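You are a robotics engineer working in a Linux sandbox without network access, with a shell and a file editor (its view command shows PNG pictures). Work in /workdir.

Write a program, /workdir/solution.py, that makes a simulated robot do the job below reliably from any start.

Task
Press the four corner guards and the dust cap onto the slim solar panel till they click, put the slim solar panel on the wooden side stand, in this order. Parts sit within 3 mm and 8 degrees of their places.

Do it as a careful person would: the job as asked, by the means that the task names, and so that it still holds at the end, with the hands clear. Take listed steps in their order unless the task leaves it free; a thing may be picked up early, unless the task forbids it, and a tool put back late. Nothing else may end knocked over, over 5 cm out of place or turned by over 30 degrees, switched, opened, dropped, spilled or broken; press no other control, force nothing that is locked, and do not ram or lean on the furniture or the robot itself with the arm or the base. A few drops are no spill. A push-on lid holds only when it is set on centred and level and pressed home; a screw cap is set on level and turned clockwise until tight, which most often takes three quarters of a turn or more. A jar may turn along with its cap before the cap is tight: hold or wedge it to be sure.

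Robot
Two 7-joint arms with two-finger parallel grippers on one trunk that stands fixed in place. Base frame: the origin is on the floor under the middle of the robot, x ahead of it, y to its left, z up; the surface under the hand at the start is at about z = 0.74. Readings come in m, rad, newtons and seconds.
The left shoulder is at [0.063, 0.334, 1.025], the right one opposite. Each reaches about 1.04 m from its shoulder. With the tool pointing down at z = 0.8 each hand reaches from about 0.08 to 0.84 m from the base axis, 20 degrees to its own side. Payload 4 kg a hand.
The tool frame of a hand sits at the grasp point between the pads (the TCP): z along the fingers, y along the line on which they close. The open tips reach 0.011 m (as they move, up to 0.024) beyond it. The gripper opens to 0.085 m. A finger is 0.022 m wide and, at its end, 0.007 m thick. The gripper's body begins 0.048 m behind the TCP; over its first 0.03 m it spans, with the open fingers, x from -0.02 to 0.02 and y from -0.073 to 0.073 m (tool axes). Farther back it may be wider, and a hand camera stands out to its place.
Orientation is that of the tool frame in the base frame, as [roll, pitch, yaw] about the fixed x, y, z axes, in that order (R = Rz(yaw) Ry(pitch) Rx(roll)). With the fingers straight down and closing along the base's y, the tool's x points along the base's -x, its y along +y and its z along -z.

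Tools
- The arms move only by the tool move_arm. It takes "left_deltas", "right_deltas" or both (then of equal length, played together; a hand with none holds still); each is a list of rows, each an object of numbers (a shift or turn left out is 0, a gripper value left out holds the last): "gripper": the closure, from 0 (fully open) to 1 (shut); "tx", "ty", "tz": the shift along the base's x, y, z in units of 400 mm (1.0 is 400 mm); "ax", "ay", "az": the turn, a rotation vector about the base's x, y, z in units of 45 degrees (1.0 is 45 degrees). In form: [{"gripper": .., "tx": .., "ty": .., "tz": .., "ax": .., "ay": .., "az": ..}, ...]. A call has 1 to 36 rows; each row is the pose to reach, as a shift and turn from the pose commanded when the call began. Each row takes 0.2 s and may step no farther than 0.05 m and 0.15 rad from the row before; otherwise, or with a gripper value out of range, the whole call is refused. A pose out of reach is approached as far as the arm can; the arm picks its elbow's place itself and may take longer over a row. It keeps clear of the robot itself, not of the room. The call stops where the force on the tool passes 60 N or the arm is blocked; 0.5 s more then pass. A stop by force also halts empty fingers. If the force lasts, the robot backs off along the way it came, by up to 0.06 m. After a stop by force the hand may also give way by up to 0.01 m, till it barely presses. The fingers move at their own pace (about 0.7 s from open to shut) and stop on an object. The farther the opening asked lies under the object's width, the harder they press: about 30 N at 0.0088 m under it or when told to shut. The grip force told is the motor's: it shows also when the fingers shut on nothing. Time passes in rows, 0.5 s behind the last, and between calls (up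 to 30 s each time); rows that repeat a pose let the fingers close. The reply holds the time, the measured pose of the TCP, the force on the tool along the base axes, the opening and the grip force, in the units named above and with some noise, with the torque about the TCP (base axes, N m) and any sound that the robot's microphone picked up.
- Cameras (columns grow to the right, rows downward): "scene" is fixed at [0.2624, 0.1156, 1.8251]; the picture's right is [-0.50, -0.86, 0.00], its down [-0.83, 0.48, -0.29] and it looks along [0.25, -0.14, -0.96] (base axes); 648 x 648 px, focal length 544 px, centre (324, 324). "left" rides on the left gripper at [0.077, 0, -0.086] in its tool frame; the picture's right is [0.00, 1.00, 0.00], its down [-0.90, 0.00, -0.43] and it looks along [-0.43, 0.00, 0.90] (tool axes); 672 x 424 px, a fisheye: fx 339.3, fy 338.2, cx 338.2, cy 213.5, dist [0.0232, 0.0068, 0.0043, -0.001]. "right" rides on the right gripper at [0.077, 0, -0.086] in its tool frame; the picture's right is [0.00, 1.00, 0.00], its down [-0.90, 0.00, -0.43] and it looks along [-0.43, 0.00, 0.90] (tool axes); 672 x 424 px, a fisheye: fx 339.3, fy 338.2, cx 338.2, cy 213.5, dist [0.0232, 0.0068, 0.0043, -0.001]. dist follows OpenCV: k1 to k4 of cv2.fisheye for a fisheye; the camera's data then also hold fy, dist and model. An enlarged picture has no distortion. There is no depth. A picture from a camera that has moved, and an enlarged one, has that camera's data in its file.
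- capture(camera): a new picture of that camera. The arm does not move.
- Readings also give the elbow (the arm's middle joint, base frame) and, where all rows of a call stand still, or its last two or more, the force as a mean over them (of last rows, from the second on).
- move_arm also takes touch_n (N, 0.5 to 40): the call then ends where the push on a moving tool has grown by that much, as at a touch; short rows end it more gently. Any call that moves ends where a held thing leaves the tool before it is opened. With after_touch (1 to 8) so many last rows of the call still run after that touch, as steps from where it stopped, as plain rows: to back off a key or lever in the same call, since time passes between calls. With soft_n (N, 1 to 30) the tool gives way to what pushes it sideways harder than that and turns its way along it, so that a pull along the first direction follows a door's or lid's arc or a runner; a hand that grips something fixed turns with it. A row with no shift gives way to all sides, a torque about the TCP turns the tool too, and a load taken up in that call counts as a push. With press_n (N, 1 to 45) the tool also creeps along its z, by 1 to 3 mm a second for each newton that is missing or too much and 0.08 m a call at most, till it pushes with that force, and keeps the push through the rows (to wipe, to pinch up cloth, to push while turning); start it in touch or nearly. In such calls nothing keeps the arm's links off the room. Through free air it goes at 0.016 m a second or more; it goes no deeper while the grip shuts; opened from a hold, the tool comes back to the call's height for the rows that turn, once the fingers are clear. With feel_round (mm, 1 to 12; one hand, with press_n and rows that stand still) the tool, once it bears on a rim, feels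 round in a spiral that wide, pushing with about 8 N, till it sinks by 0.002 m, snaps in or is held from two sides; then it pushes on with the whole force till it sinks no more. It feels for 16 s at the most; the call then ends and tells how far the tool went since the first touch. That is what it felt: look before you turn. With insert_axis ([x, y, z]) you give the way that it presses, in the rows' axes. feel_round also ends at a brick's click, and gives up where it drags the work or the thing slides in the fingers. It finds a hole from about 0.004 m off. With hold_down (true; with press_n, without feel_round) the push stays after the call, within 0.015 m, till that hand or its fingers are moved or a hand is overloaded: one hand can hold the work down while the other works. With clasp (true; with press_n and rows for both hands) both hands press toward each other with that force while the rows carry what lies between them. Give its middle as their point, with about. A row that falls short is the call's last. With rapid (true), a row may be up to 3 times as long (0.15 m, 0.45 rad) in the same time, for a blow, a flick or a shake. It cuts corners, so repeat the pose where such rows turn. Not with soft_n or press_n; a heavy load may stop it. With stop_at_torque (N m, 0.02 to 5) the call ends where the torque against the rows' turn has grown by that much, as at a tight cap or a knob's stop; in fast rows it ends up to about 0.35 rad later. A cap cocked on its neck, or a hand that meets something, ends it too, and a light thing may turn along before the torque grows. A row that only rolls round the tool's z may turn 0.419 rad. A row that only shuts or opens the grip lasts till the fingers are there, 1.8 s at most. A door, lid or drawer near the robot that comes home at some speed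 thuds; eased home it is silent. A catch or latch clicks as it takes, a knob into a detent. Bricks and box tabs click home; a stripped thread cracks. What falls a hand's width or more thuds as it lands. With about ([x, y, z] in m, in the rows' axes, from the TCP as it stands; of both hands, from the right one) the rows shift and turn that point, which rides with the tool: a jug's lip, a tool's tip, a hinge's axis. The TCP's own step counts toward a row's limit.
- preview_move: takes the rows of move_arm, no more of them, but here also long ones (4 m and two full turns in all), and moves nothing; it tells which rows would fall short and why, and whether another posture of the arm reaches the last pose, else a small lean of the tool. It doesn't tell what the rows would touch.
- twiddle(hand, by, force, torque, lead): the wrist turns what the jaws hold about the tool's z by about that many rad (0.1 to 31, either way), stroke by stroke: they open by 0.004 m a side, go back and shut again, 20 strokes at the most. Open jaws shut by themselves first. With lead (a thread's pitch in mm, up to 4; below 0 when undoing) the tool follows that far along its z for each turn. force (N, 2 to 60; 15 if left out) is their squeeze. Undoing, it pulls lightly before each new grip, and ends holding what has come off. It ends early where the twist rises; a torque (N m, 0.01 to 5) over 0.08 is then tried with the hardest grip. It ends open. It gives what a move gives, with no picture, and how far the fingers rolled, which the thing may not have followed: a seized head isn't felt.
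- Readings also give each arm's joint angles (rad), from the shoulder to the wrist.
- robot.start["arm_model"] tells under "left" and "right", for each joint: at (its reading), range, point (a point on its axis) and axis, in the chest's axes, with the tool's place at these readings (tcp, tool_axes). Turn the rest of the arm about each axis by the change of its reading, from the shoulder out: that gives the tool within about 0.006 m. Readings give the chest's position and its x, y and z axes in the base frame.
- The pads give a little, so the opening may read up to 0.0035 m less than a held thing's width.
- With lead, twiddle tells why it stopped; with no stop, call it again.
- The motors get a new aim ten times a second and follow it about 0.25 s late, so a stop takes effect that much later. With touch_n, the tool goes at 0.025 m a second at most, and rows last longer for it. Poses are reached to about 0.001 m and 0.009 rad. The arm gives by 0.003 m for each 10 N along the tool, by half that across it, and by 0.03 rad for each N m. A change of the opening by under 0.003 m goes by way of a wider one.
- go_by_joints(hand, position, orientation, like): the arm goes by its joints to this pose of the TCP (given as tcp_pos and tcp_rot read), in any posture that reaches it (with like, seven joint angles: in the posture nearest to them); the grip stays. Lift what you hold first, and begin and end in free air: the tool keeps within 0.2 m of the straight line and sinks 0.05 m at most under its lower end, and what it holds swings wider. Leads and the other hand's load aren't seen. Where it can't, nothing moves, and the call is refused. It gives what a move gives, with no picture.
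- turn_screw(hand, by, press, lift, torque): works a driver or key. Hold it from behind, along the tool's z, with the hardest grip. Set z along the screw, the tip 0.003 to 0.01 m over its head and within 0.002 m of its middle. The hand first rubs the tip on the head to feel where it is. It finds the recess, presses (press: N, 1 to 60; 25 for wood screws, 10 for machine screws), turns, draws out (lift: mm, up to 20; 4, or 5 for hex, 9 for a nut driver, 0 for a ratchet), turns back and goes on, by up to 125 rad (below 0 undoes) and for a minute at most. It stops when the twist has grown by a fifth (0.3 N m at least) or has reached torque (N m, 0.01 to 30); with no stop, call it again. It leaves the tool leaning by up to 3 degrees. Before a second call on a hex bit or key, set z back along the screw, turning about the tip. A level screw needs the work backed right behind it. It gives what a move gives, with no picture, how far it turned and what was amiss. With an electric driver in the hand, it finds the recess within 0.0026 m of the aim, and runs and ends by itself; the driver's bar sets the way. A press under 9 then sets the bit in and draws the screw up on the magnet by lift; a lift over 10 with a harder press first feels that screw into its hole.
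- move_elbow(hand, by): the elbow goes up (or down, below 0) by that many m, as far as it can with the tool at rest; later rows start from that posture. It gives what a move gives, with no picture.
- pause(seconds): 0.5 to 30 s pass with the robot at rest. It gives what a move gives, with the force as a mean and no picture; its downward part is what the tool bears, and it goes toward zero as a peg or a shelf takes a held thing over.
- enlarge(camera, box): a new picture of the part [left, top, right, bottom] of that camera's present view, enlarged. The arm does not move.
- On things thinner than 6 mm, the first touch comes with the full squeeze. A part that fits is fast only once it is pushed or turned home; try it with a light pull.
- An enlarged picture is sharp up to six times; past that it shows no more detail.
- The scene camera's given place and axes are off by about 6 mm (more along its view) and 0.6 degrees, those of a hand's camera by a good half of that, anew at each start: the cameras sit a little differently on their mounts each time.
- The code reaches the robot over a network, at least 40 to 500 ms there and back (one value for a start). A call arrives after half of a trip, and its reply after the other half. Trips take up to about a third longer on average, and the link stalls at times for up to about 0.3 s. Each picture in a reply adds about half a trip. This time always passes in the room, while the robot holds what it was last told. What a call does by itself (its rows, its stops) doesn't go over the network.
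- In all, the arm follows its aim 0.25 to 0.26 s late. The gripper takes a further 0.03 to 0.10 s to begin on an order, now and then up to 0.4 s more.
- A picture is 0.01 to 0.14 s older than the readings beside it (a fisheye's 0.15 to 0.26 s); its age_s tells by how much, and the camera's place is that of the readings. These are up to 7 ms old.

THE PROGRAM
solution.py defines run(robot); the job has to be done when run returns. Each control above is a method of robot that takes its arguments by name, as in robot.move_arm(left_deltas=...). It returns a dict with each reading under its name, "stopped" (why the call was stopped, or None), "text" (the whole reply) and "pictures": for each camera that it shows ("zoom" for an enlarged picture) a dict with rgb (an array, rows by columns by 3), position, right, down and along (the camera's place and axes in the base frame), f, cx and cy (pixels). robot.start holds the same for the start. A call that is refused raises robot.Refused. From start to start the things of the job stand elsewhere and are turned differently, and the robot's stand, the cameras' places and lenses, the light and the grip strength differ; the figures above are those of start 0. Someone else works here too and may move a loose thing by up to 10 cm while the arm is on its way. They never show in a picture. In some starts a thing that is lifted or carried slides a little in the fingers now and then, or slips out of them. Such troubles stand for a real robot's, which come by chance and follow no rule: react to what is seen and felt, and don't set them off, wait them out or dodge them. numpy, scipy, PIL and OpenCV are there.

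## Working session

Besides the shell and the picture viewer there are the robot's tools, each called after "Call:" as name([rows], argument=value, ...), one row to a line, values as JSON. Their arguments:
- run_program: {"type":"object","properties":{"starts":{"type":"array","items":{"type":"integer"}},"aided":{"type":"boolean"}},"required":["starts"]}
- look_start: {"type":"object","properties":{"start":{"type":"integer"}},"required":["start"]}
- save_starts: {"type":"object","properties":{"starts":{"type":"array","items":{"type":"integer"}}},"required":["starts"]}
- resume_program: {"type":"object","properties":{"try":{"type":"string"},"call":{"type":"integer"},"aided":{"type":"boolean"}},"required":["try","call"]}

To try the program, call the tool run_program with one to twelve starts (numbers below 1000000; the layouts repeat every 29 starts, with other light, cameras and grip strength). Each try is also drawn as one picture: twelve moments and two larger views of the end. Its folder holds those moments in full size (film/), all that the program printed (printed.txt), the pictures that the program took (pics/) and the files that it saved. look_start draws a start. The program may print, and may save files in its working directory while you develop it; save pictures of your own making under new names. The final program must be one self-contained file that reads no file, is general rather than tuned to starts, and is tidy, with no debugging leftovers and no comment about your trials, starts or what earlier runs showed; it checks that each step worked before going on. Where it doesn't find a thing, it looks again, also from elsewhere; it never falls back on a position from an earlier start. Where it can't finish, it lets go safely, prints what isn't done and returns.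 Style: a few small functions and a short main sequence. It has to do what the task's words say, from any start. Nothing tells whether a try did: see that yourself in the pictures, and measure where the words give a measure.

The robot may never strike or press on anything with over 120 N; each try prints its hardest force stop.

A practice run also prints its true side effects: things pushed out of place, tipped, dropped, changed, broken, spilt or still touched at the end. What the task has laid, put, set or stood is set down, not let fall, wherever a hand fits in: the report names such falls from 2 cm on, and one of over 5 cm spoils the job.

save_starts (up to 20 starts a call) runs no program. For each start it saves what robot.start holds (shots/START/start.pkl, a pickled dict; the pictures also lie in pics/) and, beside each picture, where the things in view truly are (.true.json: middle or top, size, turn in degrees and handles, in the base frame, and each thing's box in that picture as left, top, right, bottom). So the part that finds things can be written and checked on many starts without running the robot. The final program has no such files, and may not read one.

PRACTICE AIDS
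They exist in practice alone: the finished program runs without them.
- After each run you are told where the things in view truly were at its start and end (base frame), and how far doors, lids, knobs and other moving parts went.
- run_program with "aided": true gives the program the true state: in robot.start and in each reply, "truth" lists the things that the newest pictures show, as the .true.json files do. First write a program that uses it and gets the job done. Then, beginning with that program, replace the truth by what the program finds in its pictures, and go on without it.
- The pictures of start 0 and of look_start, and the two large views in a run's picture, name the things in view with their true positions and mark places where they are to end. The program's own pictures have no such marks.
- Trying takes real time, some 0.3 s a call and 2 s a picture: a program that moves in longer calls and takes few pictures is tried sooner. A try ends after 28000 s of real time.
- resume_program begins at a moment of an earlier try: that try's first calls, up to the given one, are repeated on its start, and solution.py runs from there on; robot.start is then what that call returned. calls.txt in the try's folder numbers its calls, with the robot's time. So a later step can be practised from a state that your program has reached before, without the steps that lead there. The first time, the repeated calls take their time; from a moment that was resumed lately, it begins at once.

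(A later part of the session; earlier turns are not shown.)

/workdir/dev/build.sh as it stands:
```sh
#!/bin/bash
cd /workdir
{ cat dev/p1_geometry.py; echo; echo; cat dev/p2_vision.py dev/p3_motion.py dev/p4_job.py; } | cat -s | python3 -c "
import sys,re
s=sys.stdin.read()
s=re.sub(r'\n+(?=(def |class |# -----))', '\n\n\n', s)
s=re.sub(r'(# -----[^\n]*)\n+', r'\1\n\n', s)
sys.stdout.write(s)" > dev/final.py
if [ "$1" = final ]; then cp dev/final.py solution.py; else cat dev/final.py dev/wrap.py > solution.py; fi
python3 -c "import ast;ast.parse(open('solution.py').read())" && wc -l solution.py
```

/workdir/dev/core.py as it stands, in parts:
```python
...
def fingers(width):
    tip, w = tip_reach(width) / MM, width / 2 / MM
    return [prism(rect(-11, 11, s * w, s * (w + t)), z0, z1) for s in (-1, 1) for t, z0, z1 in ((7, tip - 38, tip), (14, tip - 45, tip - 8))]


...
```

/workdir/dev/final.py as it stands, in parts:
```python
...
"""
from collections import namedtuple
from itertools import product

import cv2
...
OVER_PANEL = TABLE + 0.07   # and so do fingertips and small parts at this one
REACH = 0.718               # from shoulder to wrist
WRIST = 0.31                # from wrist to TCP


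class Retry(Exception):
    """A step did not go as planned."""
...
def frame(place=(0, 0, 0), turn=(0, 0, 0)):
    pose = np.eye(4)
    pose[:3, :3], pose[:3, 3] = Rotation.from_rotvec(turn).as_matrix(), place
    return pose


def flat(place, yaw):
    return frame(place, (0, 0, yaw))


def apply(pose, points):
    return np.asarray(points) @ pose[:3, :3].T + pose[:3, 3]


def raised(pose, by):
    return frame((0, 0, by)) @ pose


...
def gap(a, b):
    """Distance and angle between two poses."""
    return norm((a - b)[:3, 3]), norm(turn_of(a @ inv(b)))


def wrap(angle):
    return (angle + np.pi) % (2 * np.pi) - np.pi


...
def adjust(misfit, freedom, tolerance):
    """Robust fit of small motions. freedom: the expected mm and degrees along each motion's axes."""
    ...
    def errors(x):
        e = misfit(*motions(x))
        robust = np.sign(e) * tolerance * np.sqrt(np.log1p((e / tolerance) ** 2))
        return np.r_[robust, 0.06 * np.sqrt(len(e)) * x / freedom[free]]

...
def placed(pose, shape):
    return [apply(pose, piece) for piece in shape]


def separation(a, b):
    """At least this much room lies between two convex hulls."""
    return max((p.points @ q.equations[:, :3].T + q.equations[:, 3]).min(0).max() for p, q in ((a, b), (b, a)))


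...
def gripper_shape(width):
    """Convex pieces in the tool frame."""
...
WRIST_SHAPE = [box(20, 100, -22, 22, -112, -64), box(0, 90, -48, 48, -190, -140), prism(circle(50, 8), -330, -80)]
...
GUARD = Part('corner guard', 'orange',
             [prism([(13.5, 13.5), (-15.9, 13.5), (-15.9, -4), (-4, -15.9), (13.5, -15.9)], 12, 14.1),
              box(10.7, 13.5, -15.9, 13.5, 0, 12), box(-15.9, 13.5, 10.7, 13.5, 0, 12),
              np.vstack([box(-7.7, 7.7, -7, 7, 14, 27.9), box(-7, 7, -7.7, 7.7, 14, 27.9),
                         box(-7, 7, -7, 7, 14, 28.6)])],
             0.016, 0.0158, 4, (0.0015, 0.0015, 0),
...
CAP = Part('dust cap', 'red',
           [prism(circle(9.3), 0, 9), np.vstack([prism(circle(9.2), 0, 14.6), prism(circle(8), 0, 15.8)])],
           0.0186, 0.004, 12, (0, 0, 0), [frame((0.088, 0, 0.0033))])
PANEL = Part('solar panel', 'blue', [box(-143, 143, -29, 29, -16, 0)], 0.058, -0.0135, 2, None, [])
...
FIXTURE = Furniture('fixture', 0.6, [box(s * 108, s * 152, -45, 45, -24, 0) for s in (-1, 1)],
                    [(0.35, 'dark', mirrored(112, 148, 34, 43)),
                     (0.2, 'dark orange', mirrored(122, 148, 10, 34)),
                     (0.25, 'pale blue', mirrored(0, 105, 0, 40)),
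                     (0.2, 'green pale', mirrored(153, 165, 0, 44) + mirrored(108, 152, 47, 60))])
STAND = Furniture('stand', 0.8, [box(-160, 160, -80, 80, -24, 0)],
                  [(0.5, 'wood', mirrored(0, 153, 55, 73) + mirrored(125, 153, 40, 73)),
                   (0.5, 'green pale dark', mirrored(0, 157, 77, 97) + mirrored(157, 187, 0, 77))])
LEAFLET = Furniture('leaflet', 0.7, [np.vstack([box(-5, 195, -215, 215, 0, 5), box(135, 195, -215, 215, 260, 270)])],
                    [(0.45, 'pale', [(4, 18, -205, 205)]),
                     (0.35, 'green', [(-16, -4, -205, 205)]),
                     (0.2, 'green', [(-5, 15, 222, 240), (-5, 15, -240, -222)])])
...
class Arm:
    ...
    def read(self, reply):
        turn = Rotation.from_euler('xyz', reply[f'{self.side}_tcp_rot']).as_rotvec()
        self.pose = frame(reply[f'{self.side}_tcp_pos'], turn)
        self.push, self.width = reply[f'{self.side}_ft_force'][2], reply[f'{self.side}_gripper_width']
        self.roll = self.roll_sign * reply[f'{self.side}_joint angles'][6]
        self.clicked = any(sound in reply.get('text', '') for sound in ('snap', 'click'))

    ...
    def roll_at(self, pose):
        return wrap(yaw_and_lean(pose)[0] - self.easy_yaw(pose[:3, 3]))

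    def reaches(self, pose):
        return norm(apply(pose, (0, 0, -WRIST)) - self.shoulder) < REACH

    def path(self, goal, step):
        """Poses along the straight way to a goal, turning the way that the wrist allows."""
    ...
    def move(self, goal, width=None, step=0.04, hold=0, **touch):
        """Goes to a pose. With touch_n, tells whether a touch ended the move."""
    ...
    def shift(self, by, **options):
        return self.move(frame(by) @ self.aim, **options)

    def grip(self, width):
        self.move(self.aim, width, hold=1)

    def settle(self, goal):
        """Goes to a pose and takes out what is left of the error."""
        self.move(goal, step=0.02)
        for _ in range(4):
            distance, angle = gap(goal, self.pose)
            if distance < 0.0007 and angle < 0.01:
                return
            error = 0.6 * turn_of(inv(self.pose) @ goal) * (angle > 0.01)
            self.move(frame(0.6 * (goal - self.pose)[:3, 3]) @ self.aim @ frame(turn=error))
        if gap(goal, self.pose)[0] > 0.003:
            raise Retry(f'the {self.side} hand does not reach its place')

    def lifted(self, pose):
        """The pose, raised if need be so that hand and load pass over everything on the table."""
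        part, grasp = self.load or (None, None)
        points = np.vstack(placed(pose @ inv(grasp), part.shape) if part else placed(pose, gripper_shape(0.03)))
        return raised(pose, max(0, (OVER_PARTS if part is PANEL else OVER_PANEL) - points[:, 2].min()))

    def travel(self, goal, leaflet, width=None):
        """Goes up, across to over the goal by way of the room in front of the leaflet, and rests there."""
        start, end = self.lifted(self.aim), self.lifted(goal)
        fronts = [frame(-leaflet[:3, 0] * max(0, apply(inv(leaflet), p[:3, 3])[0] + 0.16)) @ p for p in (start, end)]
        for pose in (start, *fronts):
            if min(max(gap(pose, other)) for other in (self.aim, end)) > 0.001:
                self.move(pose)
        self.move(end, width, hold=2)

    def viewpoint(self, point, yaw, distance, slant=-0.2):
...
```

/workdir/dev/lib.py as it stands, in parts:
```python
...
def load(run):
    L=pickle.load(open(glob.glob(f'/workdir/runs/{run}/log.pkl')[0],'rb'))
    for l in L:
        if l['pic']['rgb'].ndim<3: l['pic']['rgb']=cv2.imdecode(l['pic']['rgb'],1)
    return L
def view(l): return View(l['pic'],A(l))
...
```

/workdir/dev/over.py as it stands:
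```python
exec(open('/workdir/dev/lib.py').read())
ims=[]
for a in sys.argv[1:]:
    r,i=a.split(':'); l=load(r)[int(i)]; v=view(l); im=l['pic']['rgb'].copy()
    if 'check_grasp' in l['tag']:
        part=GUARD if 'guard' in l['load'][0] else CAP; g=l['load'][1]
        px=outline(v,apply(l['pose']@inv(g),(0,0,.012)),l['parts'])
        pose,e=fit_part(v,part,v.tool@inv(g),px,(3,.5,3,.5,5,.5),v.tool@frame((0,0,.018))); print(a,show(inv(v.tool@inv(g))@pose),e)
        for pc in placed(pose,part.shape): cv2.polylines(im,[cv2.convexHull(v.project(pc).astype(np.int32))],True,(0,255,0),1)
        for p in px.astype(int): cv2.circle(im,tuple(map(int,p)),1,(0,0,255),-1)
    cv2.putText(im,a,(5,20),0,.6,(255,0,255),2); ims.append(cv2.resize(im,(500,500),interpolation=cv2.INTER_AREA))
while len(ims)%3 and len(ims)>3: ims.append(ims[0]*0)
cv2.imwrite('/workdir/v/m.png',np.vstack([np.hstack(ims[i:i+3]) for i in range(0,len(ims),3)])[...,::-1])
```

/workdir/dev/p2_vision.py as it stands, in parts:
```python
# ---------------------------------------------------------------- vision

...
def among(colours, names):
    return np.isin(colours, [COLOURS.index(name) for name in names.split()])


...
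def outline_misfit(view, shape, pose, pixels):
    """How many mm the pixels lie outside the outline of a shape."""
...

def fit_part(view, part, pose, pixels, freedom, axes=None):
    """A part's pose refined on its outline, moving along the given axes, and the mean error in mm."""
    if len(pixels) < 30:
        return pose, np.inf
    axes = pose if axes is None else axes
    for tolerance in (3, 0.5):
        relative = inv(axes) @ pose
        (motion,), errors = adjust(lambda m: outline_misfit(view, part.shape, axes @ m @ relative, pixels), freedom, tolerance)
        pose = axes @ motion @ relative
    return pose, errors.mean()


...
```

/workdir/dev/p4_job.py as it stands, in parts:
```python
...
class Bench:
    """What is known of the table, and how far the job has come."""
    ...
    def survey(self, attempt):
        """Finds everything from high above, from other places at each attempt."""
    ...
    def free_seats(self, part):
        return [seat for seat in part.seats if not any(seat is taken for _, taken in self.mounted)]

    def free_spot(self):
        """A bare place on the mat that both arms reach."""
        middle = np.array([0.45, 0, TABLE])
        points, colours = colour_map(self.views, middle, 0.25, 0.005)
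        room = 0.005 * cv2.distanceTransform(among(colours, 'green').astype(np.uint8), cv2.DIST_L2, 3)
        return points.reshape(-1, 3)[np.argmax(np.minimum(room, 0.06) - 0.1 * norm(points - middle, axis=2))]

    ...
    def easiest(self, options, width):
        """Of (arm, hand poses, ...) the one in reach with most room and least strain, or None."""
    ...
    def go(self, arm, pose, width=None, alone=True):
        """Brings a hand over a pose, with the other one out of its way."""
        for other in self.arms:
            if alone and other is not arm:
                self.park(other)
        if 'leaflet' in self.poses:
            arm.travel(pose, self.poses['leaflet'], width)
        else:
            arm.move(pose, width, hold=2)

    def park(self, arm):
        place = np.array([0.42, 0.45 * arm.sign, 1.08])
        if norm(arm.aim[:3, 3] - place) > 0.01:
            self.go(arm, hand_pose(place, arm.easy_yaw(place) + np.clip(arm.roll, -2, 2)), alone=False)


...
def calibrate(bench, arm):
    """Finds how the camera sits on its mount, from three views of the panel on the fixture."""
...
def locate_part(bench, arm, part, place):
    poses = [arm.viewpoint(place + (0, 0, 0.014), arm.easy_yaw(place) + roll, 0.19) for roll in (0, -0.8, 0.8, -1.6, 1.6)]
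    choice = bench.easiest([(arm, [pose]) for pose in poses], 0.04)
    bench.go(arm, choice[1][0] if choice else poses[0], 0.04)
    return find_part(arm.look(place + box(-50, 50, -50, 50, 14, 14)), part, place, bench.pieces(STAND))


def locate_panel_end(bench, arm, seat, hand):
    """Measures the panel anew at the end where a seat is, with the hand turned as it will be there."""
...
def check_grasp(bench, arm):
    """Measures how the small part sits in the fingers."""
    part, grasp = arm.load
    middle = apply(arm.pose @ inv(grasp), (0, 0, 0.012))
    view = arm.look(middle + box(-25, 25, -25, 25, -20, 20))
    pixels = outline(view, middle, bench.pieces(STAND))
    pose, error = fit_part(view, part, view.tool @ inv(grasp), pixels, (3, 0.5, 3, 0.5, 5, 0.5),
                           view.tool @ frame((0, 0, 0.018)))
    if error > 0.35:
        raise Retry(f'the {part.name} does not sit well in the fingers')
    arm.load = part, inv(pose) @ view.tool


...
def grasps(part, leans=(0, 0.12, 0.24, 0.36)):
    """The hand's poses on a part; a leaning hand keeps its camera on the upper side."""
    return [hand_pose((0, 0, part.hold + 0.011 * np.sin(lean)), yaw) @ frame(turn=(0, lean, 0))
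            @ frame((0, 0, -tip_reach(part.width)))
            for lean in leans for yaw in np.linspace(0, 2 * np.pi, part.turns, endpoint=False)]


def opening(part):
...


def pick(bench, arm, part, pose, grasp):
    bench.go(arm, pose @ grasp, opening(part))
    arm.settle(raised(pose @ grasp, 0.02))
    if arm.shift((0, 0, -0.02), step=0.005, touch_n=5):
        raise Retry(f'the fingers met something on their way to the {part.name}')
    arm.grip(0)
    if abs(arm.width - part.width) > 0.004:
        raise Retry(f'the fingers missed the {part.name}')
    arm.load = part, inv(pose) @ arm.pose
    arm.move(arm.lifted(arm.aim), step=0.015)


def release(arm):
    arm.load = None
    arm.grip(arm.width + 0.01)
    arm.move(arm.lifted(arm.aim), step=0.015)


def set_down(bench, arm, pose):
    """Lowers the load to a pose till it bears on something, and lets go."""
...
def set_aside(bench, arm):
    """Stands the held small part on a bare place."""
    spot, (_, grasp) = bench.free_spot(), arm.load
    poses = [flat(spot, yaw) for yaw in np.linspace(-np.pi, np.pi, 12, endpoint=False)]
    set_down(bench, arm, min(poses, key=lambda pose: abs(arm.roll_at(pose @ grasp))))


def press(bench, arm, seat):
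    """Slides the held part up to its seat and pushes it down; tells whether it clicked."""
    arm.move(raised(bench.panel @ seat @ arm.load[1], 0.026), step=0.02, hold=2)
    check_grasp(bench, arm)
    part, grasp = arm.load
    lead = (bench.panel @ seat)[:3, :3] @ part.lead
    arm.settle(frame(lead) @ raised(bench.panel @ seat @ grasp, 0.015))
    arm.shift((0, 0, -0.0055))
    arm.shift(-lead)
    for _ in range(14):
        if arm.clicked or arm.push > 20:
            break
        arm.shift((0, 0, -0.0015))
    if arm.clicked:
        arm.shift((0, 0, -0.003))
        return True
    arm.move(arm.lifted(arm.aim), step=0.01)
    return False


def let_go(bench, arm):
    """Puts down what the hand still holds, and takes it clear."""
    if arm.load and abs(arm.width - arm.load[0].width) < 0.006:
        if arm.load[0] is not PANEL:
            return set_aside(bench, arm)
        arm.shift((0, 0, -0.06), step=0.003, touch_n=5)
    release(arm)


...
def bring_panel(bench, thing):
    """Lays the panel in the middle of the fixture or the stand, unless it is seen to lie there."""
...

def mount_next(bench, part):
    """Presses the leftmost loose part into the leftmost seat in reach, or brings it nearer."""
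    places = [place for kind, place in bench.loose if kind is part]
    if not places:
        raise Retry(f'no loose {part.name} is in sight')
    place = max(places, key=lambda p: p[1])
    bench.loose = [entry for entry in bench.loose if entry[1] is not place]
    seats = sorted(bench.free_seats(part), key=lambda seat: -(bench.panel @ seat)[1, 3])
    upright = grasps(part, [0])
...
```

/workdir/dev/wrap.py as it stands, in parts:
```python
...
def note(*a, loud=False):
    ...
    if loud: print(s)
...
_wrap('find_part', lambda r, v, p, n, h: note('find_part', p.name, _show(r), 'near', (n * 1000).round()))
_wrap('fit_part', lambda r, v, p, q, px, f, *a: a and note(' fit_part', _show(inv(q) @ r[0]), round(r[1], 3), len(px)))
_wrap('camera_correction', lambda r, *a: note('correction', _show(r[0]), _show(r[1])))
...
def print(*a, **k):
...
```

```bash
cd /workdir && cp dev/final.py dev/good2.py && python3 - <<'EOF'
import re
def sub(path, old, new):
    s=open(path).read()
    assert s.count(old)==1, (path, old[:60], s.count(old))
    open(path,'w').write(s.replace(old,new))

# vision
sub('dev/p2_vision.py', '''def fit_part(view, part, pose, pixels, freedom, axes=None):
    """A part's pose refined on its outline, moving along the given axes, and the mean error in mm."""
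    if len(pixels) < 30:
        return pose, np.inf
    axes = pose if axes is None else axes
    for tolerance in (3, 0.5):
        relative = inv(axes) @ pose
        (motion,), errors = adjust(lambda m: outline_misfit(view, part.shape, axes @ m @ relative, pixels), freedom, tolerance)
        pose = axes @ motion @ relative
    return pose, errors.mean()
''', '''def fit_part(view, part, pose, pixels, freedom):
    """A part's pose refined on its outline, and the mean error in mm."""
    if len(pixels) < 30:
        return pose, np.inf
    for tolerance in (3, 0.5):
        (motion,), errors = adjust(lambda m: outline_misfit(view, part.shape, pose @ m, pixels), freedom, tolerance)
        pose = pose @ motion
    return pose, errors.mean()
''')

# motion
sub('dev/p3_motion.py', '''    def travel(self, goal, leaflet, width=None):
        """Goes up, across to over the goal by way of the room in front of the leaflet, and rests there."""
        start, end = self.lifted(self.aim), self.lifted(goal)
        fronts = [frame(-leaflet[:3, 0] * max(0, apply(inv(leaflet), p[:3, 3])[0] + 0.16)) @ p for p in (start, end)]
        for pose in (start, *fronts):
            if min(max(gap(pose, other)) for other in (self.aim, end)) > 0.001:
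                self.move(pose)
        self.move(end, width, hold=2)
''', '''    def rise(self):
        if self.lifted(self.aim)[2, 3] > self.aim[2, 3] + 0.001:
            self.move(self.lifted(self.aim), step=0.015)

    def passes(self, leaflet, goal):
        """Whether hand and load keep clear of the leaflet on the straight way to a goal."""
        shape = gripper_shape(0.085) + WRIST_SHAPE + (placed(inv(self.load[1]), self.load[0].shape) if self.load else [])
        obstacle = ConvexHull(apply(leaflet, LEAFLET.shape[0]))
        return all(separation(ConvexHull(piece), obstacle) > 0.02
                   for pose in self.path(goal, 0.04) for piece in placed(pose, shape))

    def travel(self, goal, leaflet, width=None):
        """Goes up and across to over the goal, if need be by way of the room in front of the leaflet."""
        self.rise()
        goal = self.lifted(goal)
        for pose in (self.aim, goal):
            if leaflet is not None and not self.passes(leaflet, goal):
                self.move(frame(-leaflet[:3, 0] * max(0, apply(inv(leaflet), pose[:3, 3])[0] + 0.16)) @ pose)
        self.move(goal, width, hold=2)
''')

J='dev/p4_job.py'
sub(J, '''        if 'leaflet' in self.poses:
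            arm.travel(pose, self.poses['leaflet'], width)
        else:
            arm.move(pose, width, hold=2)
''', '''        arm.travel(pose, self.poses.get('leaflet'), width)
''')
sub(J, '''        room = 0.005 * cv2.distanceTransform(among(colours, 'green').astype(np.uint8), cv2.DIST_L2, 3)
''', '''        bare = np.all([among(colours, 'green'), *(norm(points - place, axis=2) > 0.025 for _, place in self.loose)], 0)
        room = 0.005 * cv2.distanceTransform(bare.astype(np.uint8), cv2.DIST_L2, 3)
''')
sub(J, '''    """Measures how the small part sits in the fingers."""''', '''    """Measures how far the small part has slid in the fingers."""''')
sub(J, '''    pose, error = fit_part(view, part, view.tool @ inv(grasp), pixels, (3, 0.5, 3, 0.5, 5, 0.5),
                           view.tool @ frame((0, 0, 0.018)))
    if error > 0.35:
''', '''    pose, error = fit_part(view, part, view.tool @ inv(grasp), pixels, (*abs(grasp[:3, :3]) @ (3, 0.5, 3), 0, 0, 0))
    if error > 0.6:
''')
sub(J, '''    arm.load = part, inv(pose) @ arm.pose
    arm.move(arm.lifted(arm.aim), step=0.015)
''', '''    arm.load = part, grasp
    arm.rise()
''')
sub(J, '''    arm.grip(arm.width + 0.01)
    arm.move(arm.lifted(arm.aim), step=0.015)
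''', '''    arm.grip(arm.width + 0.01)
    arm.rise()
''')
sub(J, '''    spot, (_, grasp) = bench.free_spot(), arm.load
    poses = [flat(spot, yaw) for yaw in np.linspace(-np.pi, np.pi, 12, endpoint=False)]
    set_down(bench, arm, min(poses, key=lambda pose: abs(arm.roll_at(pose @ grasp))))
''', '''    spot, (part, grasp) = bench.free_spot(), arm.load
    poses = [flat(spot, yaw) for yaw in np.linspace(-np.pi, np.pi, 12, endpoint=False)]
    set_down(bench, arm, min(poses, key=lambda pose: abs(arm.roll_at(pose @ grasp))))
    bench.loose.append((part, spot))
''')
s=open(J).read()
a=s.index('def press('); b=s.index('def let_go(')
s=s[:a]+'''def press(bench, arm, seat):
    """Slides the held part up to its seat and pushes it down; tells whether it clicked."""
    arm.move(raised(bench.panel @ seat @ arm.load[1], 0.026), step=0.02, hold=2)
    check_grasp(bench, arm)
    part, grasp = arm.load
    home = bench.panel @ seat @ grasp
    arm.settle(frame((bench.panel @ seat)[:3, :3] @ part.lead) @ raised(home, 0.015))
    arm.shift((0, 0, -0.004))
    arm.settle(raised(home, 0.011))
    for _ in range(15):
        if arm.clicked:
            arm.shift((0, 0, -0.003))
            return True
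        if arm.push > (8 if arm.pose[2, 3] > home[2, 3] + 0.006 else 20):
            break
        arm.shift((0, 0, -0.0015))
    arm.rise()
    return False


'''+s[b:]
a=s.index('def mount_next(')
s=s[:a]+'''def bring_nearer(bench, arm, part, pose):
    """Moves a small part to where it can be taken upright, by either hand."""
    plan = bench.easiest([(arm, [pose @ grasp], grasp) for grasp in grasps(part)], opening(part))
    if plan is None or norm(bench.free_spot() - pose[:3, 3]) < 0.03:
        raise Retry(f'the {part.name} cannot be brought to its seat')
    pick(bench, arm, part, pose, plan[2])
    check_grasp(bench, arm)
    set_aside(bench, arm)


def choose_job(bench, part):
    """The leftmost loose part's place, the arm for it, and the leftmost seat in that arm's reach, if any."""
    places = [place for kind, place in bench.loose if kind is part]
    if not places:
        raise Retry(f'no loose {part.name} is in sight')
    place = max(places, key=lambda p: p[1])
    arms = sorted(bench.arms, key=lambda arm: norm(arm.shoulder - place))
    for seat, arm in product(sorted(bench.free_seats(part), key=lambda s: -(bench.panel @ s)[1, 3]), arms):
        if all(arm.reaches(raised(p @ grasps(part)[0], 0.05)) for p in (frame(place), bench.panel @ seat)):
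            return place, arm, seat
    return place, arms[0], None


def mount_next(bench, part):
    """Presses one loose part into a free seat, or else brings it nearer."""
    place, arm, seat = choose_job(bench, part)
    bench.loose = [entry for entry in bench.loose if entry[1] is not place]
    pose = locate_part(bench, arm, part, place)
    plan = seat is not None and bench.easiest(
        [(arm, [pose @ grasp, bench.panel @ seat @ flat((0, 0, 0), yaw) @ grasp], grasp, yaw)
         for grasp in grasps(part, [0]) for yaw in ([0] if part is GUARD else np.arange(4) * np.pi / 2)], opening(part))
    if not plan:
        return bring_nearer(bench, arm, part, pose)
    _, (_, hand), grasp, yaw = plan
    pick(bench, arm, part, pose, grasp)
    for _ in range(3):
        locate_panel_end(bench, arm, seat, hand)
        if press(bench, arm, seat @ flat((0, 0, 0), yaw)):
            bench.mounted.append((part, seat))
            return release(arm)
    raise Retry(f'the {part.name} does not click in')


def assemble(bench):
    """Lays the panel on the fixture and presses on the guards, then the cap."""
    bring_panel(bench, FIXTURE)
    for arm in sorted(bench.arms, key=lambda a: a.aim[2, 3]):
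        if not arm.calibrated:
            calibrate(bench, arm)
    for part in (GUARD, CAP):
        while bench.free_seats(part):
            mount_next(bench, part)


def run(robot):
    bench = Bench(robot)
    for attempt in range(ATTEMPTS):
        try:
            let_go(bench)
            bench.survey(attempt)
            if bench.free_seats(CAP):
                assemble(bench)
            bring_panel(bench, STAND)
            print('Done: all five parts have clicked in, and the panel lies on the stand.')
            break
        except (Retry, robot.Refused) as trouble:
            print(f'Looking again: {trouble}.')
    else:
        print(f'Not done: {len(bench.free_seats(GUARD))} corner guards and {len(bench.free_seats(CAP))} dust caps',
              'are still to be pressed on, and the panel is not seen to lie on the stand.')
    with suppress(Retry, robot.Refused):
        let_go(bench)
        for arm in bench.arms:
            bench.park(arm)
'''
a=s.index('def let_go('); b=s.index('# ------', a)
s=s[:a]+'''def let_go(bench):
    """Puts down what the hands still hold, and takes them clear."""
    for arm in bench.arms:
        part = arm.load[0] if arm.load and abs(arm.width - arm.load[0].width) < 0.006 else None
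        if part is PANEL:
            arm.shift((0, 0, -0.06), step=0.003, touch_n=5)
        elif part:
            set_aside(bench, arm)
        if arm.load or arm.aim[2, 3] < OVER_PANEL + 0.02:
            release(arm)


'''+s[b:]
open(J,'w').write(s)
sub('dev/p1_geometry.py', 'from collections import namedtuple\n', 'from collections import namedtuple\nfrom contextlib import suppress\n')
sub('dev/p1_geometry.py', 'WRIST = 0.31                # from wrist to TCP\n', 'WRIST = 0.31                # from wrist to TCP\nATTEMPTS = 15\n')
sub('dev/wrap.py', "lambda r, v, p, q, px, f, *a: a and note(", "lambda r, v, p, q, px, f: f[2] and note(")
EOF
sed -i 's/pose,e=fit_part(v,part,v.tool@inv(g),px,(3,.5,3,.5,5,.5),v.tool@frame((0,0,.018)))/pose,e=fit_part(v,part,v.tool@inv(g),px,(*abs(g[:3,:3])@(3,.5,3),0,0,0))/' dev/over.py
dev/build.sh
```

```text
963 solution.py
```

```bash
cd /workdir && python3 - <<'EOF'
def sub(path, old, new):
    s=open(path).read()
    assert s.count(old)==1, (path, old[:60], s.count(old))
    open(path,'w').write(s.replace(old,new))
sub('dev/p4_job.py','''        if arm.load or arm.aim[2, 3] < OVER_PANEL + 0.02:
            release(arm)
''','''        release(arm)
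''')
sub('dev/p3_motion.py','''        self.move(goal, step=0.02)
        for _ in range(4):
''','''        if gap(goal, self.pose)[0] > 0.004:
            self.move(goal, step=0.02)
        for _ in range(4):
''')
EOF
dev/build.sh; python3 -m pyflakes dev/final.py 2>&1 | head
```

```text
963 solution.py
python3.13: No module named pyflakes
```

Call:
run_program(starts=[37,39,40,41,42,43,44,46,47,48])

```text
start 37: the program ran to its end; ended at 338 s after 223 calls; force stops 0; side effects: none; picture: runs/014_start37/film.png
truly, at the start (base frame, m): corner guard middle [0.683, 0.251, 0.754], turned -68.0 degrees; corner guard middle [0.457, 0.206, 0.754], turned 18.0 degrees; corner guard middle [0.523, 0.239, 0.754], turned 164.0 degrees; corner guard middle [0.475, 0.1, 0.754], turned 94.0 degrees; dust cap middle [0.472, 0.042, 0.748], turned -75.0 degrees; slim solar panel middle [0.608, -0.002, 0.777], turned -90.0 degrees; wooden side stand top [0.568, -0.347, 0.764], turned -90.0 degrees
truly, at the end (base frame, m): corner guard middle [0.586, -0.216, 0.784], turned 1.0 degrees; corner guard middle [0.587, -0.473, 0.784], turned -89.0 degrees; corner guard middle [0.551, -0.216, 0.784], turned 91.0 degrees; corner guard middle [0.552, -0.474, 0.784], turned -180.0 degrees; dust cap middle [0.569, -0.433, 0.791], turned -81.0 degrees; slim solar panel middle [0.569, -0.345, 0.777], turned -90.0 degrees; wooden side stand top [0.568, -0.347, 0.764], turned -90.0 degrees; spring plunger middle [0.468, -0.597, 0.773], turned -90.0 degrees; spring plunger middle [0.518, -0.597, 0.773], turned -90.0 degrees; spring plunger middle [0.568, -0.597, 0.773], turned -90.0 degrees; plunger holder middle [0.568, -0.597, 0.748], turned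 -90.0 degrees; spring plunger middle [0.618, -0.597, 0.773], turned -90.0 degrees; spring plunger middle [0.668, -0.597, 0.773], turned -90.0 degrees; union nut middle [0.453, -0.746, 0.747], turned 90.0 degrees; black plug middle [0.704, 0.544, 0.746], turned -90.0 degrees
213s #148 pic24 Looking again: the fingers missed the dust cap.
332s #220 pic37 Done: all five parts have clicked in, and the panel lies on the stand.

start 39: the program ran to its end; ended at 296 s after 205 calls; force stops 0; side effects: none; picture: runs/014_start39/film.png
truly, at the start (base frame, m): corner guard middle [0.729, 0.298, 0.754], turned 118.0 degrees; corner guard middle [0.456, 0.245, 0.754], turned 136.0 degrees; corner guard middle [0.488, 0.11, 0.754], turned -75.0 degrees; corner guard middle [0.428, -0.157, 0.754], turned -18.0 degrees; dust cap middle [0.463, -0.095, 0.748], turned 102.0 degrees; slim solar panel middle [0.608, 0.048, 0.777], turned -90.0 degrees; wooden side stand top [0.568, -0.297, 0.764], turned -90.0 degrees; spring plunger middle [0.518, -0.547, 0.773], turned -90.0 degrees; spring plunger middle [0.468, -0.547, 0.773], turned -90.0 degrees; spring plunger middle [0.568, -0.547, 0.773], turned -90.0 degrees; spring plunger middle [0.618, -0.547, 0.773], turned -90.0 degrees; plunger holder middle [0.568, -0.547, 0.748], turned -90.0 degrees; leaflet middle [0.834, 0.034, 0.873], turned -106.0 degrees
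truly, at the end (base frame, m): corner guard middle [0.554, -0.167, 0.784], turned 89.0 degrees; corner guard middle [0.589, -0.168, 0.784], turned 0.0 degrees; corner guard middle [0.588, -0.425, 0.784], turned -90.0 degrees; corner guard middle [0.553, -0.425, 0.784], turned -180.0 degrees; dust cap middle [0.571, -0.384, 0.791], turned 98.0 degrees; slim solar panel middle [0.571, -0.296, 0.777], turned -90.0 degrees; wooden side stand top [0.568, -0.297, 0.764], turned -90.0 degrees; spring plunger middle [0.468, -0.547, 0.773], turned -90.0 degrees; spring plunger middle [0.518, -0.547, 0.773], turned -90.0 degrees; spring plunger middle [0.568, -0.547, 0.773], turned -90.0 degrees; plunger holder middle [0.568, -0.547, 0.748], turned -90.0 degrees; spring plunger middle [0.618, -0.547, 0.773], turned -90.0 degrees; spring plunger middle [0.668, -0.547, 0.773], turned -90.0 degrees; union nut middle [0.453, -0.696, 0.747], turned 90.0 degrees
290s #202 pic30 Done: all five parts have clicked in, and the panel lies on the stand.

start 40: the program ran to its end; ended at 249 s after 146 calls; force stops 0; side effects: none; picture: runs/014_start40/film.png
truly, at the start (base frame, m): corner guard middle [0.423, 0.297, 0.754], turned 62.0 degrees; corner guard middle [0.36, 0.081, 0.754], turned 160.0 degrees; corner guard middle [0.555, 0.332, 0.754], turned -73.0 degrees; corner guard middle [0.677, 0.236, 0.754], turned -87.0 degrees; dust cap middle [0.42, 0.06, 0.748], turned 80.0 degrees; slim solar panel middle [0.606, 0.046, 0.757], turned 120.0 degrees; wooden side stand top [0.518, -0.247, 0.764], turned -90.0 degrees; leaflet middle [0.83, 0.082, 0.873], turned -90.0 degrees
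truly, at the end (base frame, m): corner guard middle [0.537, 0.231, 0.784], turned 91.0 degrees; corner guard middle [0.36, 0.081, 0.754], turned 160.0 degrees; corner guard middle [0.573, 0.232, 0.784], turned 1.0 degrees; corner guard middle [0.681, 0.234, 0.754], turned -86.0 degrees; dust cap middle [0.42, 0.06, 0.748], turned 80.0 degrees; slim solar panel middle [0.558, 0.102, 0.777], turned 91.0 degrees; wooden side stand top [0.518, -0.247, 0.764], turned -90.0 degrees; leaflet middle [0.83, 0.082, 0.873], turned -90.0 degrees; spring plunger middle [0.418, -0.497, 0.773], turned -90.0 degrees; spring plunger middle [0.468, -0.497, 0.773], turned -90.0 degrees; spring plunger middle [0.518, -0.497, 0.773], turned -90.0 degrees; spring plunger middle [0.568, -0.497, 0.773], turned -90.0 degrees; plunger holder middle [0.518, -0.497, 0.748], turned -90.0 degrees; spring plunger middle [0.618, -0.497, 0.773], turned -90.0 degrees; union nut middle [0.403, -0.646, 0.747], turned 90.0 degrees; union nut middle [0.411, -0.713, 0.747], turned 90.0 degrees
50s #22 pic5 Looking again: the left arm stopped short: stopped in row 2 (left hand): the held thing left the tool; the commanded pose is now the measured one.
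249s #146 pic26 Looking again: the left arm stopped short: stopped in row 3 (left hand): the held thing left the tool; the commanded pose is now the measured one.
aborted

start 41: the program ran to its end; ended at 300 s after 217 calls; force stops 0; side effects: none; picture: runs/014_start41/film.png
truly, at the start (base frame, m): corner guard middle [0.652, 0.055, 0.754], turned 74.0 degrees; corner guard middle [0.69, 0.24, 0.754], turned -91.0 degrees; corner guard middle [0.37, -0.247, 0.754], turned -146.0 degrees; corner guard middle [0.339, -0.15, 0.754], turned -174.0 degrees; dust cap middle [0.408, -0.081, 0.748], turned 44.0 degrees; slim solar panel middle [0.479, 0.184, 0.753], turned -131.0 degrees; wooden side stand top [0.518, -0.347, 0.764], turned -90.0 degrees; spring plunger middle [0.568, -0.597, 0.773], turned -90.0 degrees; spring plunger middle [0.518, -0.597, 0.773], turned -90.0 degrees; spring plunger middle [0.618, -0.597, 0.773], turned -90.0 degrees; spring plunger middle [0.468, -0.597, 0.773], turned -90.0 degrees; plunger holder middle [0.518, -0.597, 0.748], turned -90.0 degrees; spring plunger middle [0.418, -0.597, 0.773], turned -90.0 degrees; leaflet middle [0.854, -0.095, 0.873], turned -91.0 degrees; black plug middle [0.654, 0.544, 0.746], turned -90.0 degrees
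truly, at the end (base frame, m): corner guard middle [0.502, -0.217, 0.784], turned 90.0 degrees; corner guard middle [0.537, -0.218, 0.784], turned 0.0 degrees; corner guard middle [0.5, -0.475, 0.784], turned -180.0 degrees; corner guard middle [0.536, -0.475, 0.784], turned -90.0 degrees; dust cap middle [0.518, -0.434, 0.791], turned 45.0 degrees; slim solar panel middle [0.519, -0.346, 0.777], turned -90.0 degrees; wooden side stand top [0.518, -0.347, 0.764], turned -90.0 degrees; spring plunger middle [0.418, -0.597, 0.773], turned -90.0 degrees; spring plunger middle [0.468, -0.597, 0.773], turned -90.0 degrees; spring plunger middle [0.518, -0.597, 0.773], turned -90.0 degrees; spring plunger middle [0.568, -0.597, 0.773], turned -90.0 degrees; plunger holder middle [0.518, -0.597, 0.748], turned -90.0 degrees; spring plunger middle [0.618, -0.597, 0.773], turned -90.0 degrees; black plug middle [0.654, 0.544, 0.746], turned -90.0 degrees; union nut middle [0.403, -0.746, 0.747], turned 90.0 degrees
294s #214 pic32 Done: all five parts have clicked in, and the panel lies on the stand.

start 42: the program ran to its end; ended at 312 s after 136 calls; force stops 0; side effects: none; picture: runs/014_start42/film.png
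truly, at the start (base frame, m): corner guard middle [0.788, 0.294, 0.754], turned -176.0 degrees; corner guard middle [0.64, 0.213, 0.754], turned 168.0 degrees; corner guard middle [0.742, 0.033, 0.754], turned -121.0 degrees; corner guard middle [0.483, -0.196, 0.754], turned -70.0 degrees; dust cap middle [0.467, 0.025, 0.748], turned 64.0 degrees; slim solar panel middle [0.464, 0.211, 0.753], turned 78.0 degrees; wooden side stand top [0.618, -0.347, 0.764], turned -90.0 degrees
truly, at the end (base frame, m): corner guard middle [0.463, -0.06, 0.754], turned 150.0 degrees; corner guard middle [0.72, 0.25, 0.754], turned 114.0 degrees; corner guard middle [0.742, 0.033, 0.754], turned -121.0 degrees; corner guard middle [0.483, -0.196, 0.754], turned -70.0 degrees; dust cap middle [0.467, 0.025, 0.748], turned 64.0 degrees; slim solar panel middle [0.659, -0.003, 0.777], turned 90.0 degrees; wooden side stand top [0.618, -0.347, 0.764], turned -90.0 degrees; black plug middle [0.754, 0.544, 0.746], turned -90.0 degrees; spring plunger middle [0.518, -0.597, 0.773], turned -90.0 degrees; spring plunger middle [0.568, -0.597, 0.773], turned -90.0 degrees; spring plunger middle [0.618, -0.597, 0.773], turned -90.0 degrees; leaflet middle [0.947, -0.051, 0.873], turned -93.0 degrees; plunger holder middle [0.618, -0.597, 0.748], turned -90.0 degrees; spring plunger middle [0.668, -0.597, 0.773], turned -90.0 degrees
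138s #72 pic16 Looking again: the fingers missed the corner guard.
201s #99 pic23 Looking again: the left arm stopped short: stopped in row 16 (left hand): the held thing left the tool; the commanded pose is now the measured one.
258s #118 pic30 Looking again: no upright corner guard where one was seen.
311s #136 pic37 Looking again: no upright corner guard where one was seen.
aborted

start 43: the program ran to its end; ended at 415 s after 239 calls; force stops 0; side effects: none; picture: runs/014_start43/film.png
truly, at the start (base frame, m): corner guard middle [0.465, 0.241, 0.754], turned 105.0 degrees; corner guard middle [0.683, 0.278, 0.754], turned -172.0 degrees; corner guard middle [0.592, 0.265, 0.754], turned -95.0 degrees; corner guard middle [0.474, 0.017, 0.754], turned -130.0 degrees; dust cap middle [0.459, -0.091, 0.748], turned 85.0 degrees; slim solar panel middle [0.656, 0.01, 0.757], turned 116.0 degrees; wooden side stand top [0.568, -0.297, 0.764], turned -90.0 degrees
truly, at the end (base frame, m): corner guard middle [0.585, -0.427, 0.784], turned -89.0 degrees; corner guard middle [0.584, -0.17, 0.784], turned 1.0 degrees; corner guard middle [0.549, -0.17, 0.784], turned 90.0 degrees; corner guard middle [0.55, -0.427, 0.784], turned -180.0 degrees; dust cap middle [0.567, -0.211, 0.791], turned 88.0 degrees; slim solar panel middle [0.567, -0.299, 0.777], turned 90.0 degrees; wooden side stand top [0.568, -0.297, 0.764], turned -90.0 degrees; spring plunger middle [0.468, -0.547, 0.773], turned -90.0 degrees; spring plunger middle [0.518, -0.547, 0.773], turned -90.0 degrees; spring plunger middle [0.568, -0.547, 0.773], turned -90.0 degrees; plunger holder middle [0.568, -0.547, 0.748], turned -90.0 degrees; spring plunger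 middle [0.618, -0.547, 0.773], turned -90.0 degrees; spring plunger middle [0.668, -0.547, 0.773], turned -90.0 degrees; union nut middle [0.453, -0.696, 0.747], turned 90.0 degrees
211s #115 pic20 Looking again: the fingers missed the corner guard.
408s #236 pic39 Done: all five parts have clicked in, and the panel lies on the stand.

start 44: the program ran to its end; ended at 461 s after 297 calls; force stops 0; side effects: none; picture: runs/014_start44/film.png
truly, at the start (base frame, m): corner guard middle [0.74, 0.243, 0.754], turned 1.0 degrees; corner guard middle [0.539, 0.241, 0.754], turned -118.0 degrees; corner guard middle [0.432, 0.076, 0.754], turned 174.0 degrees; corner guard middle [0.54, -0.057, 0.754], turned 118.0 degrees; dust cap middle [0.549, 0.15, 0.748], turned -24.0 degrees; slim solar panel middle [0.658, 0.048, 0.777], turned -90.0 degrees; wooden side stand top [0.618, -0.297, 0.764], turned -90.0 degrees; leaflet middle [0.851, -0.154, 0.873], turned -103.0 degrees; spring plunger middle [0.518, -0.547, 0.773], turned -90.0 degrees; spring plunger middle [0.568, -0.547, 0.773], turned -90.0 degrees; spring plunger middle [0.618, -0.547, 0.773], turned -90.0 degrees
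truly, at the end (base frame, m): corner guard middle [0.602, -0.168, 0.784], turned 90.0 degrees; corner guard middle [0.638, -0.168, 0.784], turned -1.0 degrees; corner guard middle [0.601, -0.425, 0.784], turned 180.0 degrees; corner guard middle [0.637, -0.426, 0.784], turned -90.0 degrees; dust cap middle [0.619, -0.385, 0.791], turned -79.0 degrees; slim solar panel middle [0.62, -0.297, 0.777], turned -90.0 degrees; wooden side stand top [0.618, -0.297, 0.764], turned -90.0 degrees; spring plunger middle [0.518, -0.547, 0.773], turned -90.0 degrees; spring plunger middle [0.568, -0.547, 0.773], turned -90.0 degrees; spring plunger middle [0.618, -0.547, 0.773], turned -90.0 degrees; plunger holder middle [0.618, -0.547, 0.748], turned -90.0 degrees; spring plunger middle [0.668, -0.547, 0.773], turned -90.0 degrees; union nut middle [0.503, -0.696, 0.747], turned 90.0 degrees; spring plunger middle [0.718, -0.547, 0.773], turned -90.0 degrees
270s #173 press dust cap False
295s #199 press dust cap False
317s #221 press dust cap False
317s #221 pic30 Looking again: the dust cap does not click in.
454s #294 pic43 Done: all five parts have clicked in, and the panel lies on the stand.

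start 46: the program ran to its end; ended at 444 s after 250 calls; force stops 0; side effects: none; picture: runs/014_start46/film.png
truly, at the start (base frame, m): corner guard middle [0.494, 0.11, 0.754], turned -11.0 degrees; corner guard middle [0.579, 0.271, 0.754], turned 90.0 degrees; corner guard middle [0.796, 0.16, 0.754], turned -3.0 degrees; corner guard middle [0.398, -0.117, 0.754], turned -18.0 degrees; dust cap middle [0.407, 0.146, 0.748], turned 17.0 degrees; slim solar panel middle [0.584, 0.006, 0.757], turned -17.0 degrees; wooden side stand top [0.568, -0.297, 0.764], turned -90.0 degrees; leaflet middle [0.879, -0.111, 0.873], turned -98.0 degrees; spring plunger middle [0.518, -0.547, 0.773], turned -90.0 degrees; spring plunger middle [0.468, -0.547, 0.773], turned -90.0 degrees; spring plunger middle [0.568, -0.547, 0.773], turned -90.0 degrees; spring plunger middle [0.618, -0.547, 0.773], turned -90.0 degrees; plunger holder middle [0.568, -0.547, 0.748], turned -90.0 degrees
truly, at the end (base frame, m): corner guard middle [0.587, -0.169, 0.784], turned 0.0 degrees; corner guard middle [0.552, -0.169, 0.784], turned 90.0 degrees; corner guard middle [0.551, -0.427, 0.784], turned 180.0 degrees; corner guard middle [0.587, -0.427, 0.784], turned -90.0 degrees; dust cap middle [0.569, -0.386, 0.791], turned 17.0 degrees; slim solar panel middle [0.569, -0.298, 0.777], turned -90.0 degrees; wooden side stand top [0.568, -0.297, 0.764], turned -90.0 degrees; spring plunger middle [0.468, -0.547, 0.773], turned -90.0 degrees; spring plunger middle [0.518, -0.547, 0.773], turned -90.0 degrees; spring plunger middle [0.568, -0.547, 0.773], turned -90.0 degrees; plunger holder middle [0.568, -0.547, 0.748], turned -90.0 degrees; spring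 plunger middle [0.618, -0.547, 0.773], turned -90.0 degrees; spring plunger middle [0.668, -0.547, 0.773], turned -90.0 degrees; union nut middle [0.453, -0.696, 0.747], turned 90.0 degrees
436s #247 pic34 Done: all five parts have clicked in, and the panel lies on the stand.

start 47: the program ran to its end; ended at 145 s after 41 calls; force stops 0; side effects: none; picture: runs/014_start47/film.png
truly, at the start (base frame, m): corner guard middle [0.531, 0.261, 0.754], turned -92.0 degrees; corner guard middle [0.532, 0.119, 0.754], turned -151.0 degrees; corner guard middle [0.776, 0.209, 0.754], turned 29.0 degrees; corner guard middle [0.563, -0.171, 0.754], turned 164.0 degrees; dust cap middle [0.467, -0.003, 0.748], turned 10.0 degrees; slim solar panel middle [0.652, -0.011, 0.757], turned -170.0 degrees; wooden side stand top [0.618, -0.397, 0.764], turned -90.0 degrees
truly, at the end (base frame, m): corner guard middle [0.531, 0.261, 0.754], turned -92.0 degrees; corner guard middle [0.532, 0.119, 0.754], turned -151.0 degrees; corner guard middle [0.776, 0.209, 0.754], turned 29.0 degrees; corner guard middle [0.563, -0.171, 0.754], turned 164.0 degrees; dust cap middle [0.467, -0.003, 0.748], turned 10.0 degrees; slim solar panel middle [0.652, -0.011, 0.757], turned -170.0 degrees; wooden side stand top [0.618, -0.397, 0.764], turned -90.0 degrees
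42s #15 pic5 Looking again: the panel is not where it was seen.
81s #26 pic9 Looking again: the panel is out of reach.
144s #41 pic15 Looking again: the panel is not where it was seen.
aborted

start 48: the program ran to its end; ended at 266 s after 108 calls; force stops 0; side effects: none; picture: runs/014_start48/film.png
truly, at the start (base frame, m): corner guard middle [0.532, 0.311, 0.754], turned 43.0 degrees; corner guard middle [0.602, 0.38, 0.754], turned -43.0 degrees; corner guard middle [0.492, 0.223, 0.754], turned -174.0 degrees; corner guard middle [0.755, 0.275, 0.754], turned -37.0 degrees; dust cap middle [0.558, 0.231, 0.748], turned -100.0 degrees; slim solar panel middle [0.612, 0.1, 0.757], turned -173.0 degrees; wooden side stand top [0.618, -0.247, 0.764], turned -90.0 degrees
truly, at the end (base frame, m): corner guard middle [0.532, 0.311, 0.754], turned 43.0 degrees; corner guard middle [0.602, 0.38, 0.754], turned -43.0 degrees; corner guard middle [0.492, 0.223, 0.754], turned -174.0 degrees; corner guard middle [0.757, 0.219, 0.751], turned -41.0 degrees; dust cap middle [0.558, 0.231, 0.748], turned -100.0 degrees; slim solar panel middle [0.657, 0.099, 0.777], turned 91.0 degrees; wooden side stand top [0.618, -0.247, 0.764], turned -90.0 degrees; leaflet middle [0.955, 0.052, 0.873], turned -83.0 degrees; spring plunger middle [0.518, -0.497, 0.773], turned -90.0 degrees; spring plunger middle [0.568, -0.497, 0.773], turned -90.0 degrees; spring plunger middle [0.618, -0.497, 0.773], turned -90.0 degrees; plunger holder middle [0.618, -0.497, 0.748], turned -90.0 degrees; union nut middle [0.503, -0.646, 0.747], turned 90.0 degrees; spring plunger middle [0.668, -0.497, 0.773], turned -90.0 degrees; black plug middle [0.754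, 0.644, 0.746], turned -90.0 degrees; spring plunger middle [0.718, -0.497, 0.773], turned -90.0 degrees
102s #48 pic13 Looking again: no loose corner guard is in sight.
161s #72 pic20 Looking again: the left arm stopped short: stopped in row 1 (left hand): the held thing left the tool; the commanded pose is now the measured one.
214s #90 pic27 Looking again: no upright corner guard where one was seen.
265s #108 pic34 Looking again: no upright corner guard where one was seen.
aborted
```

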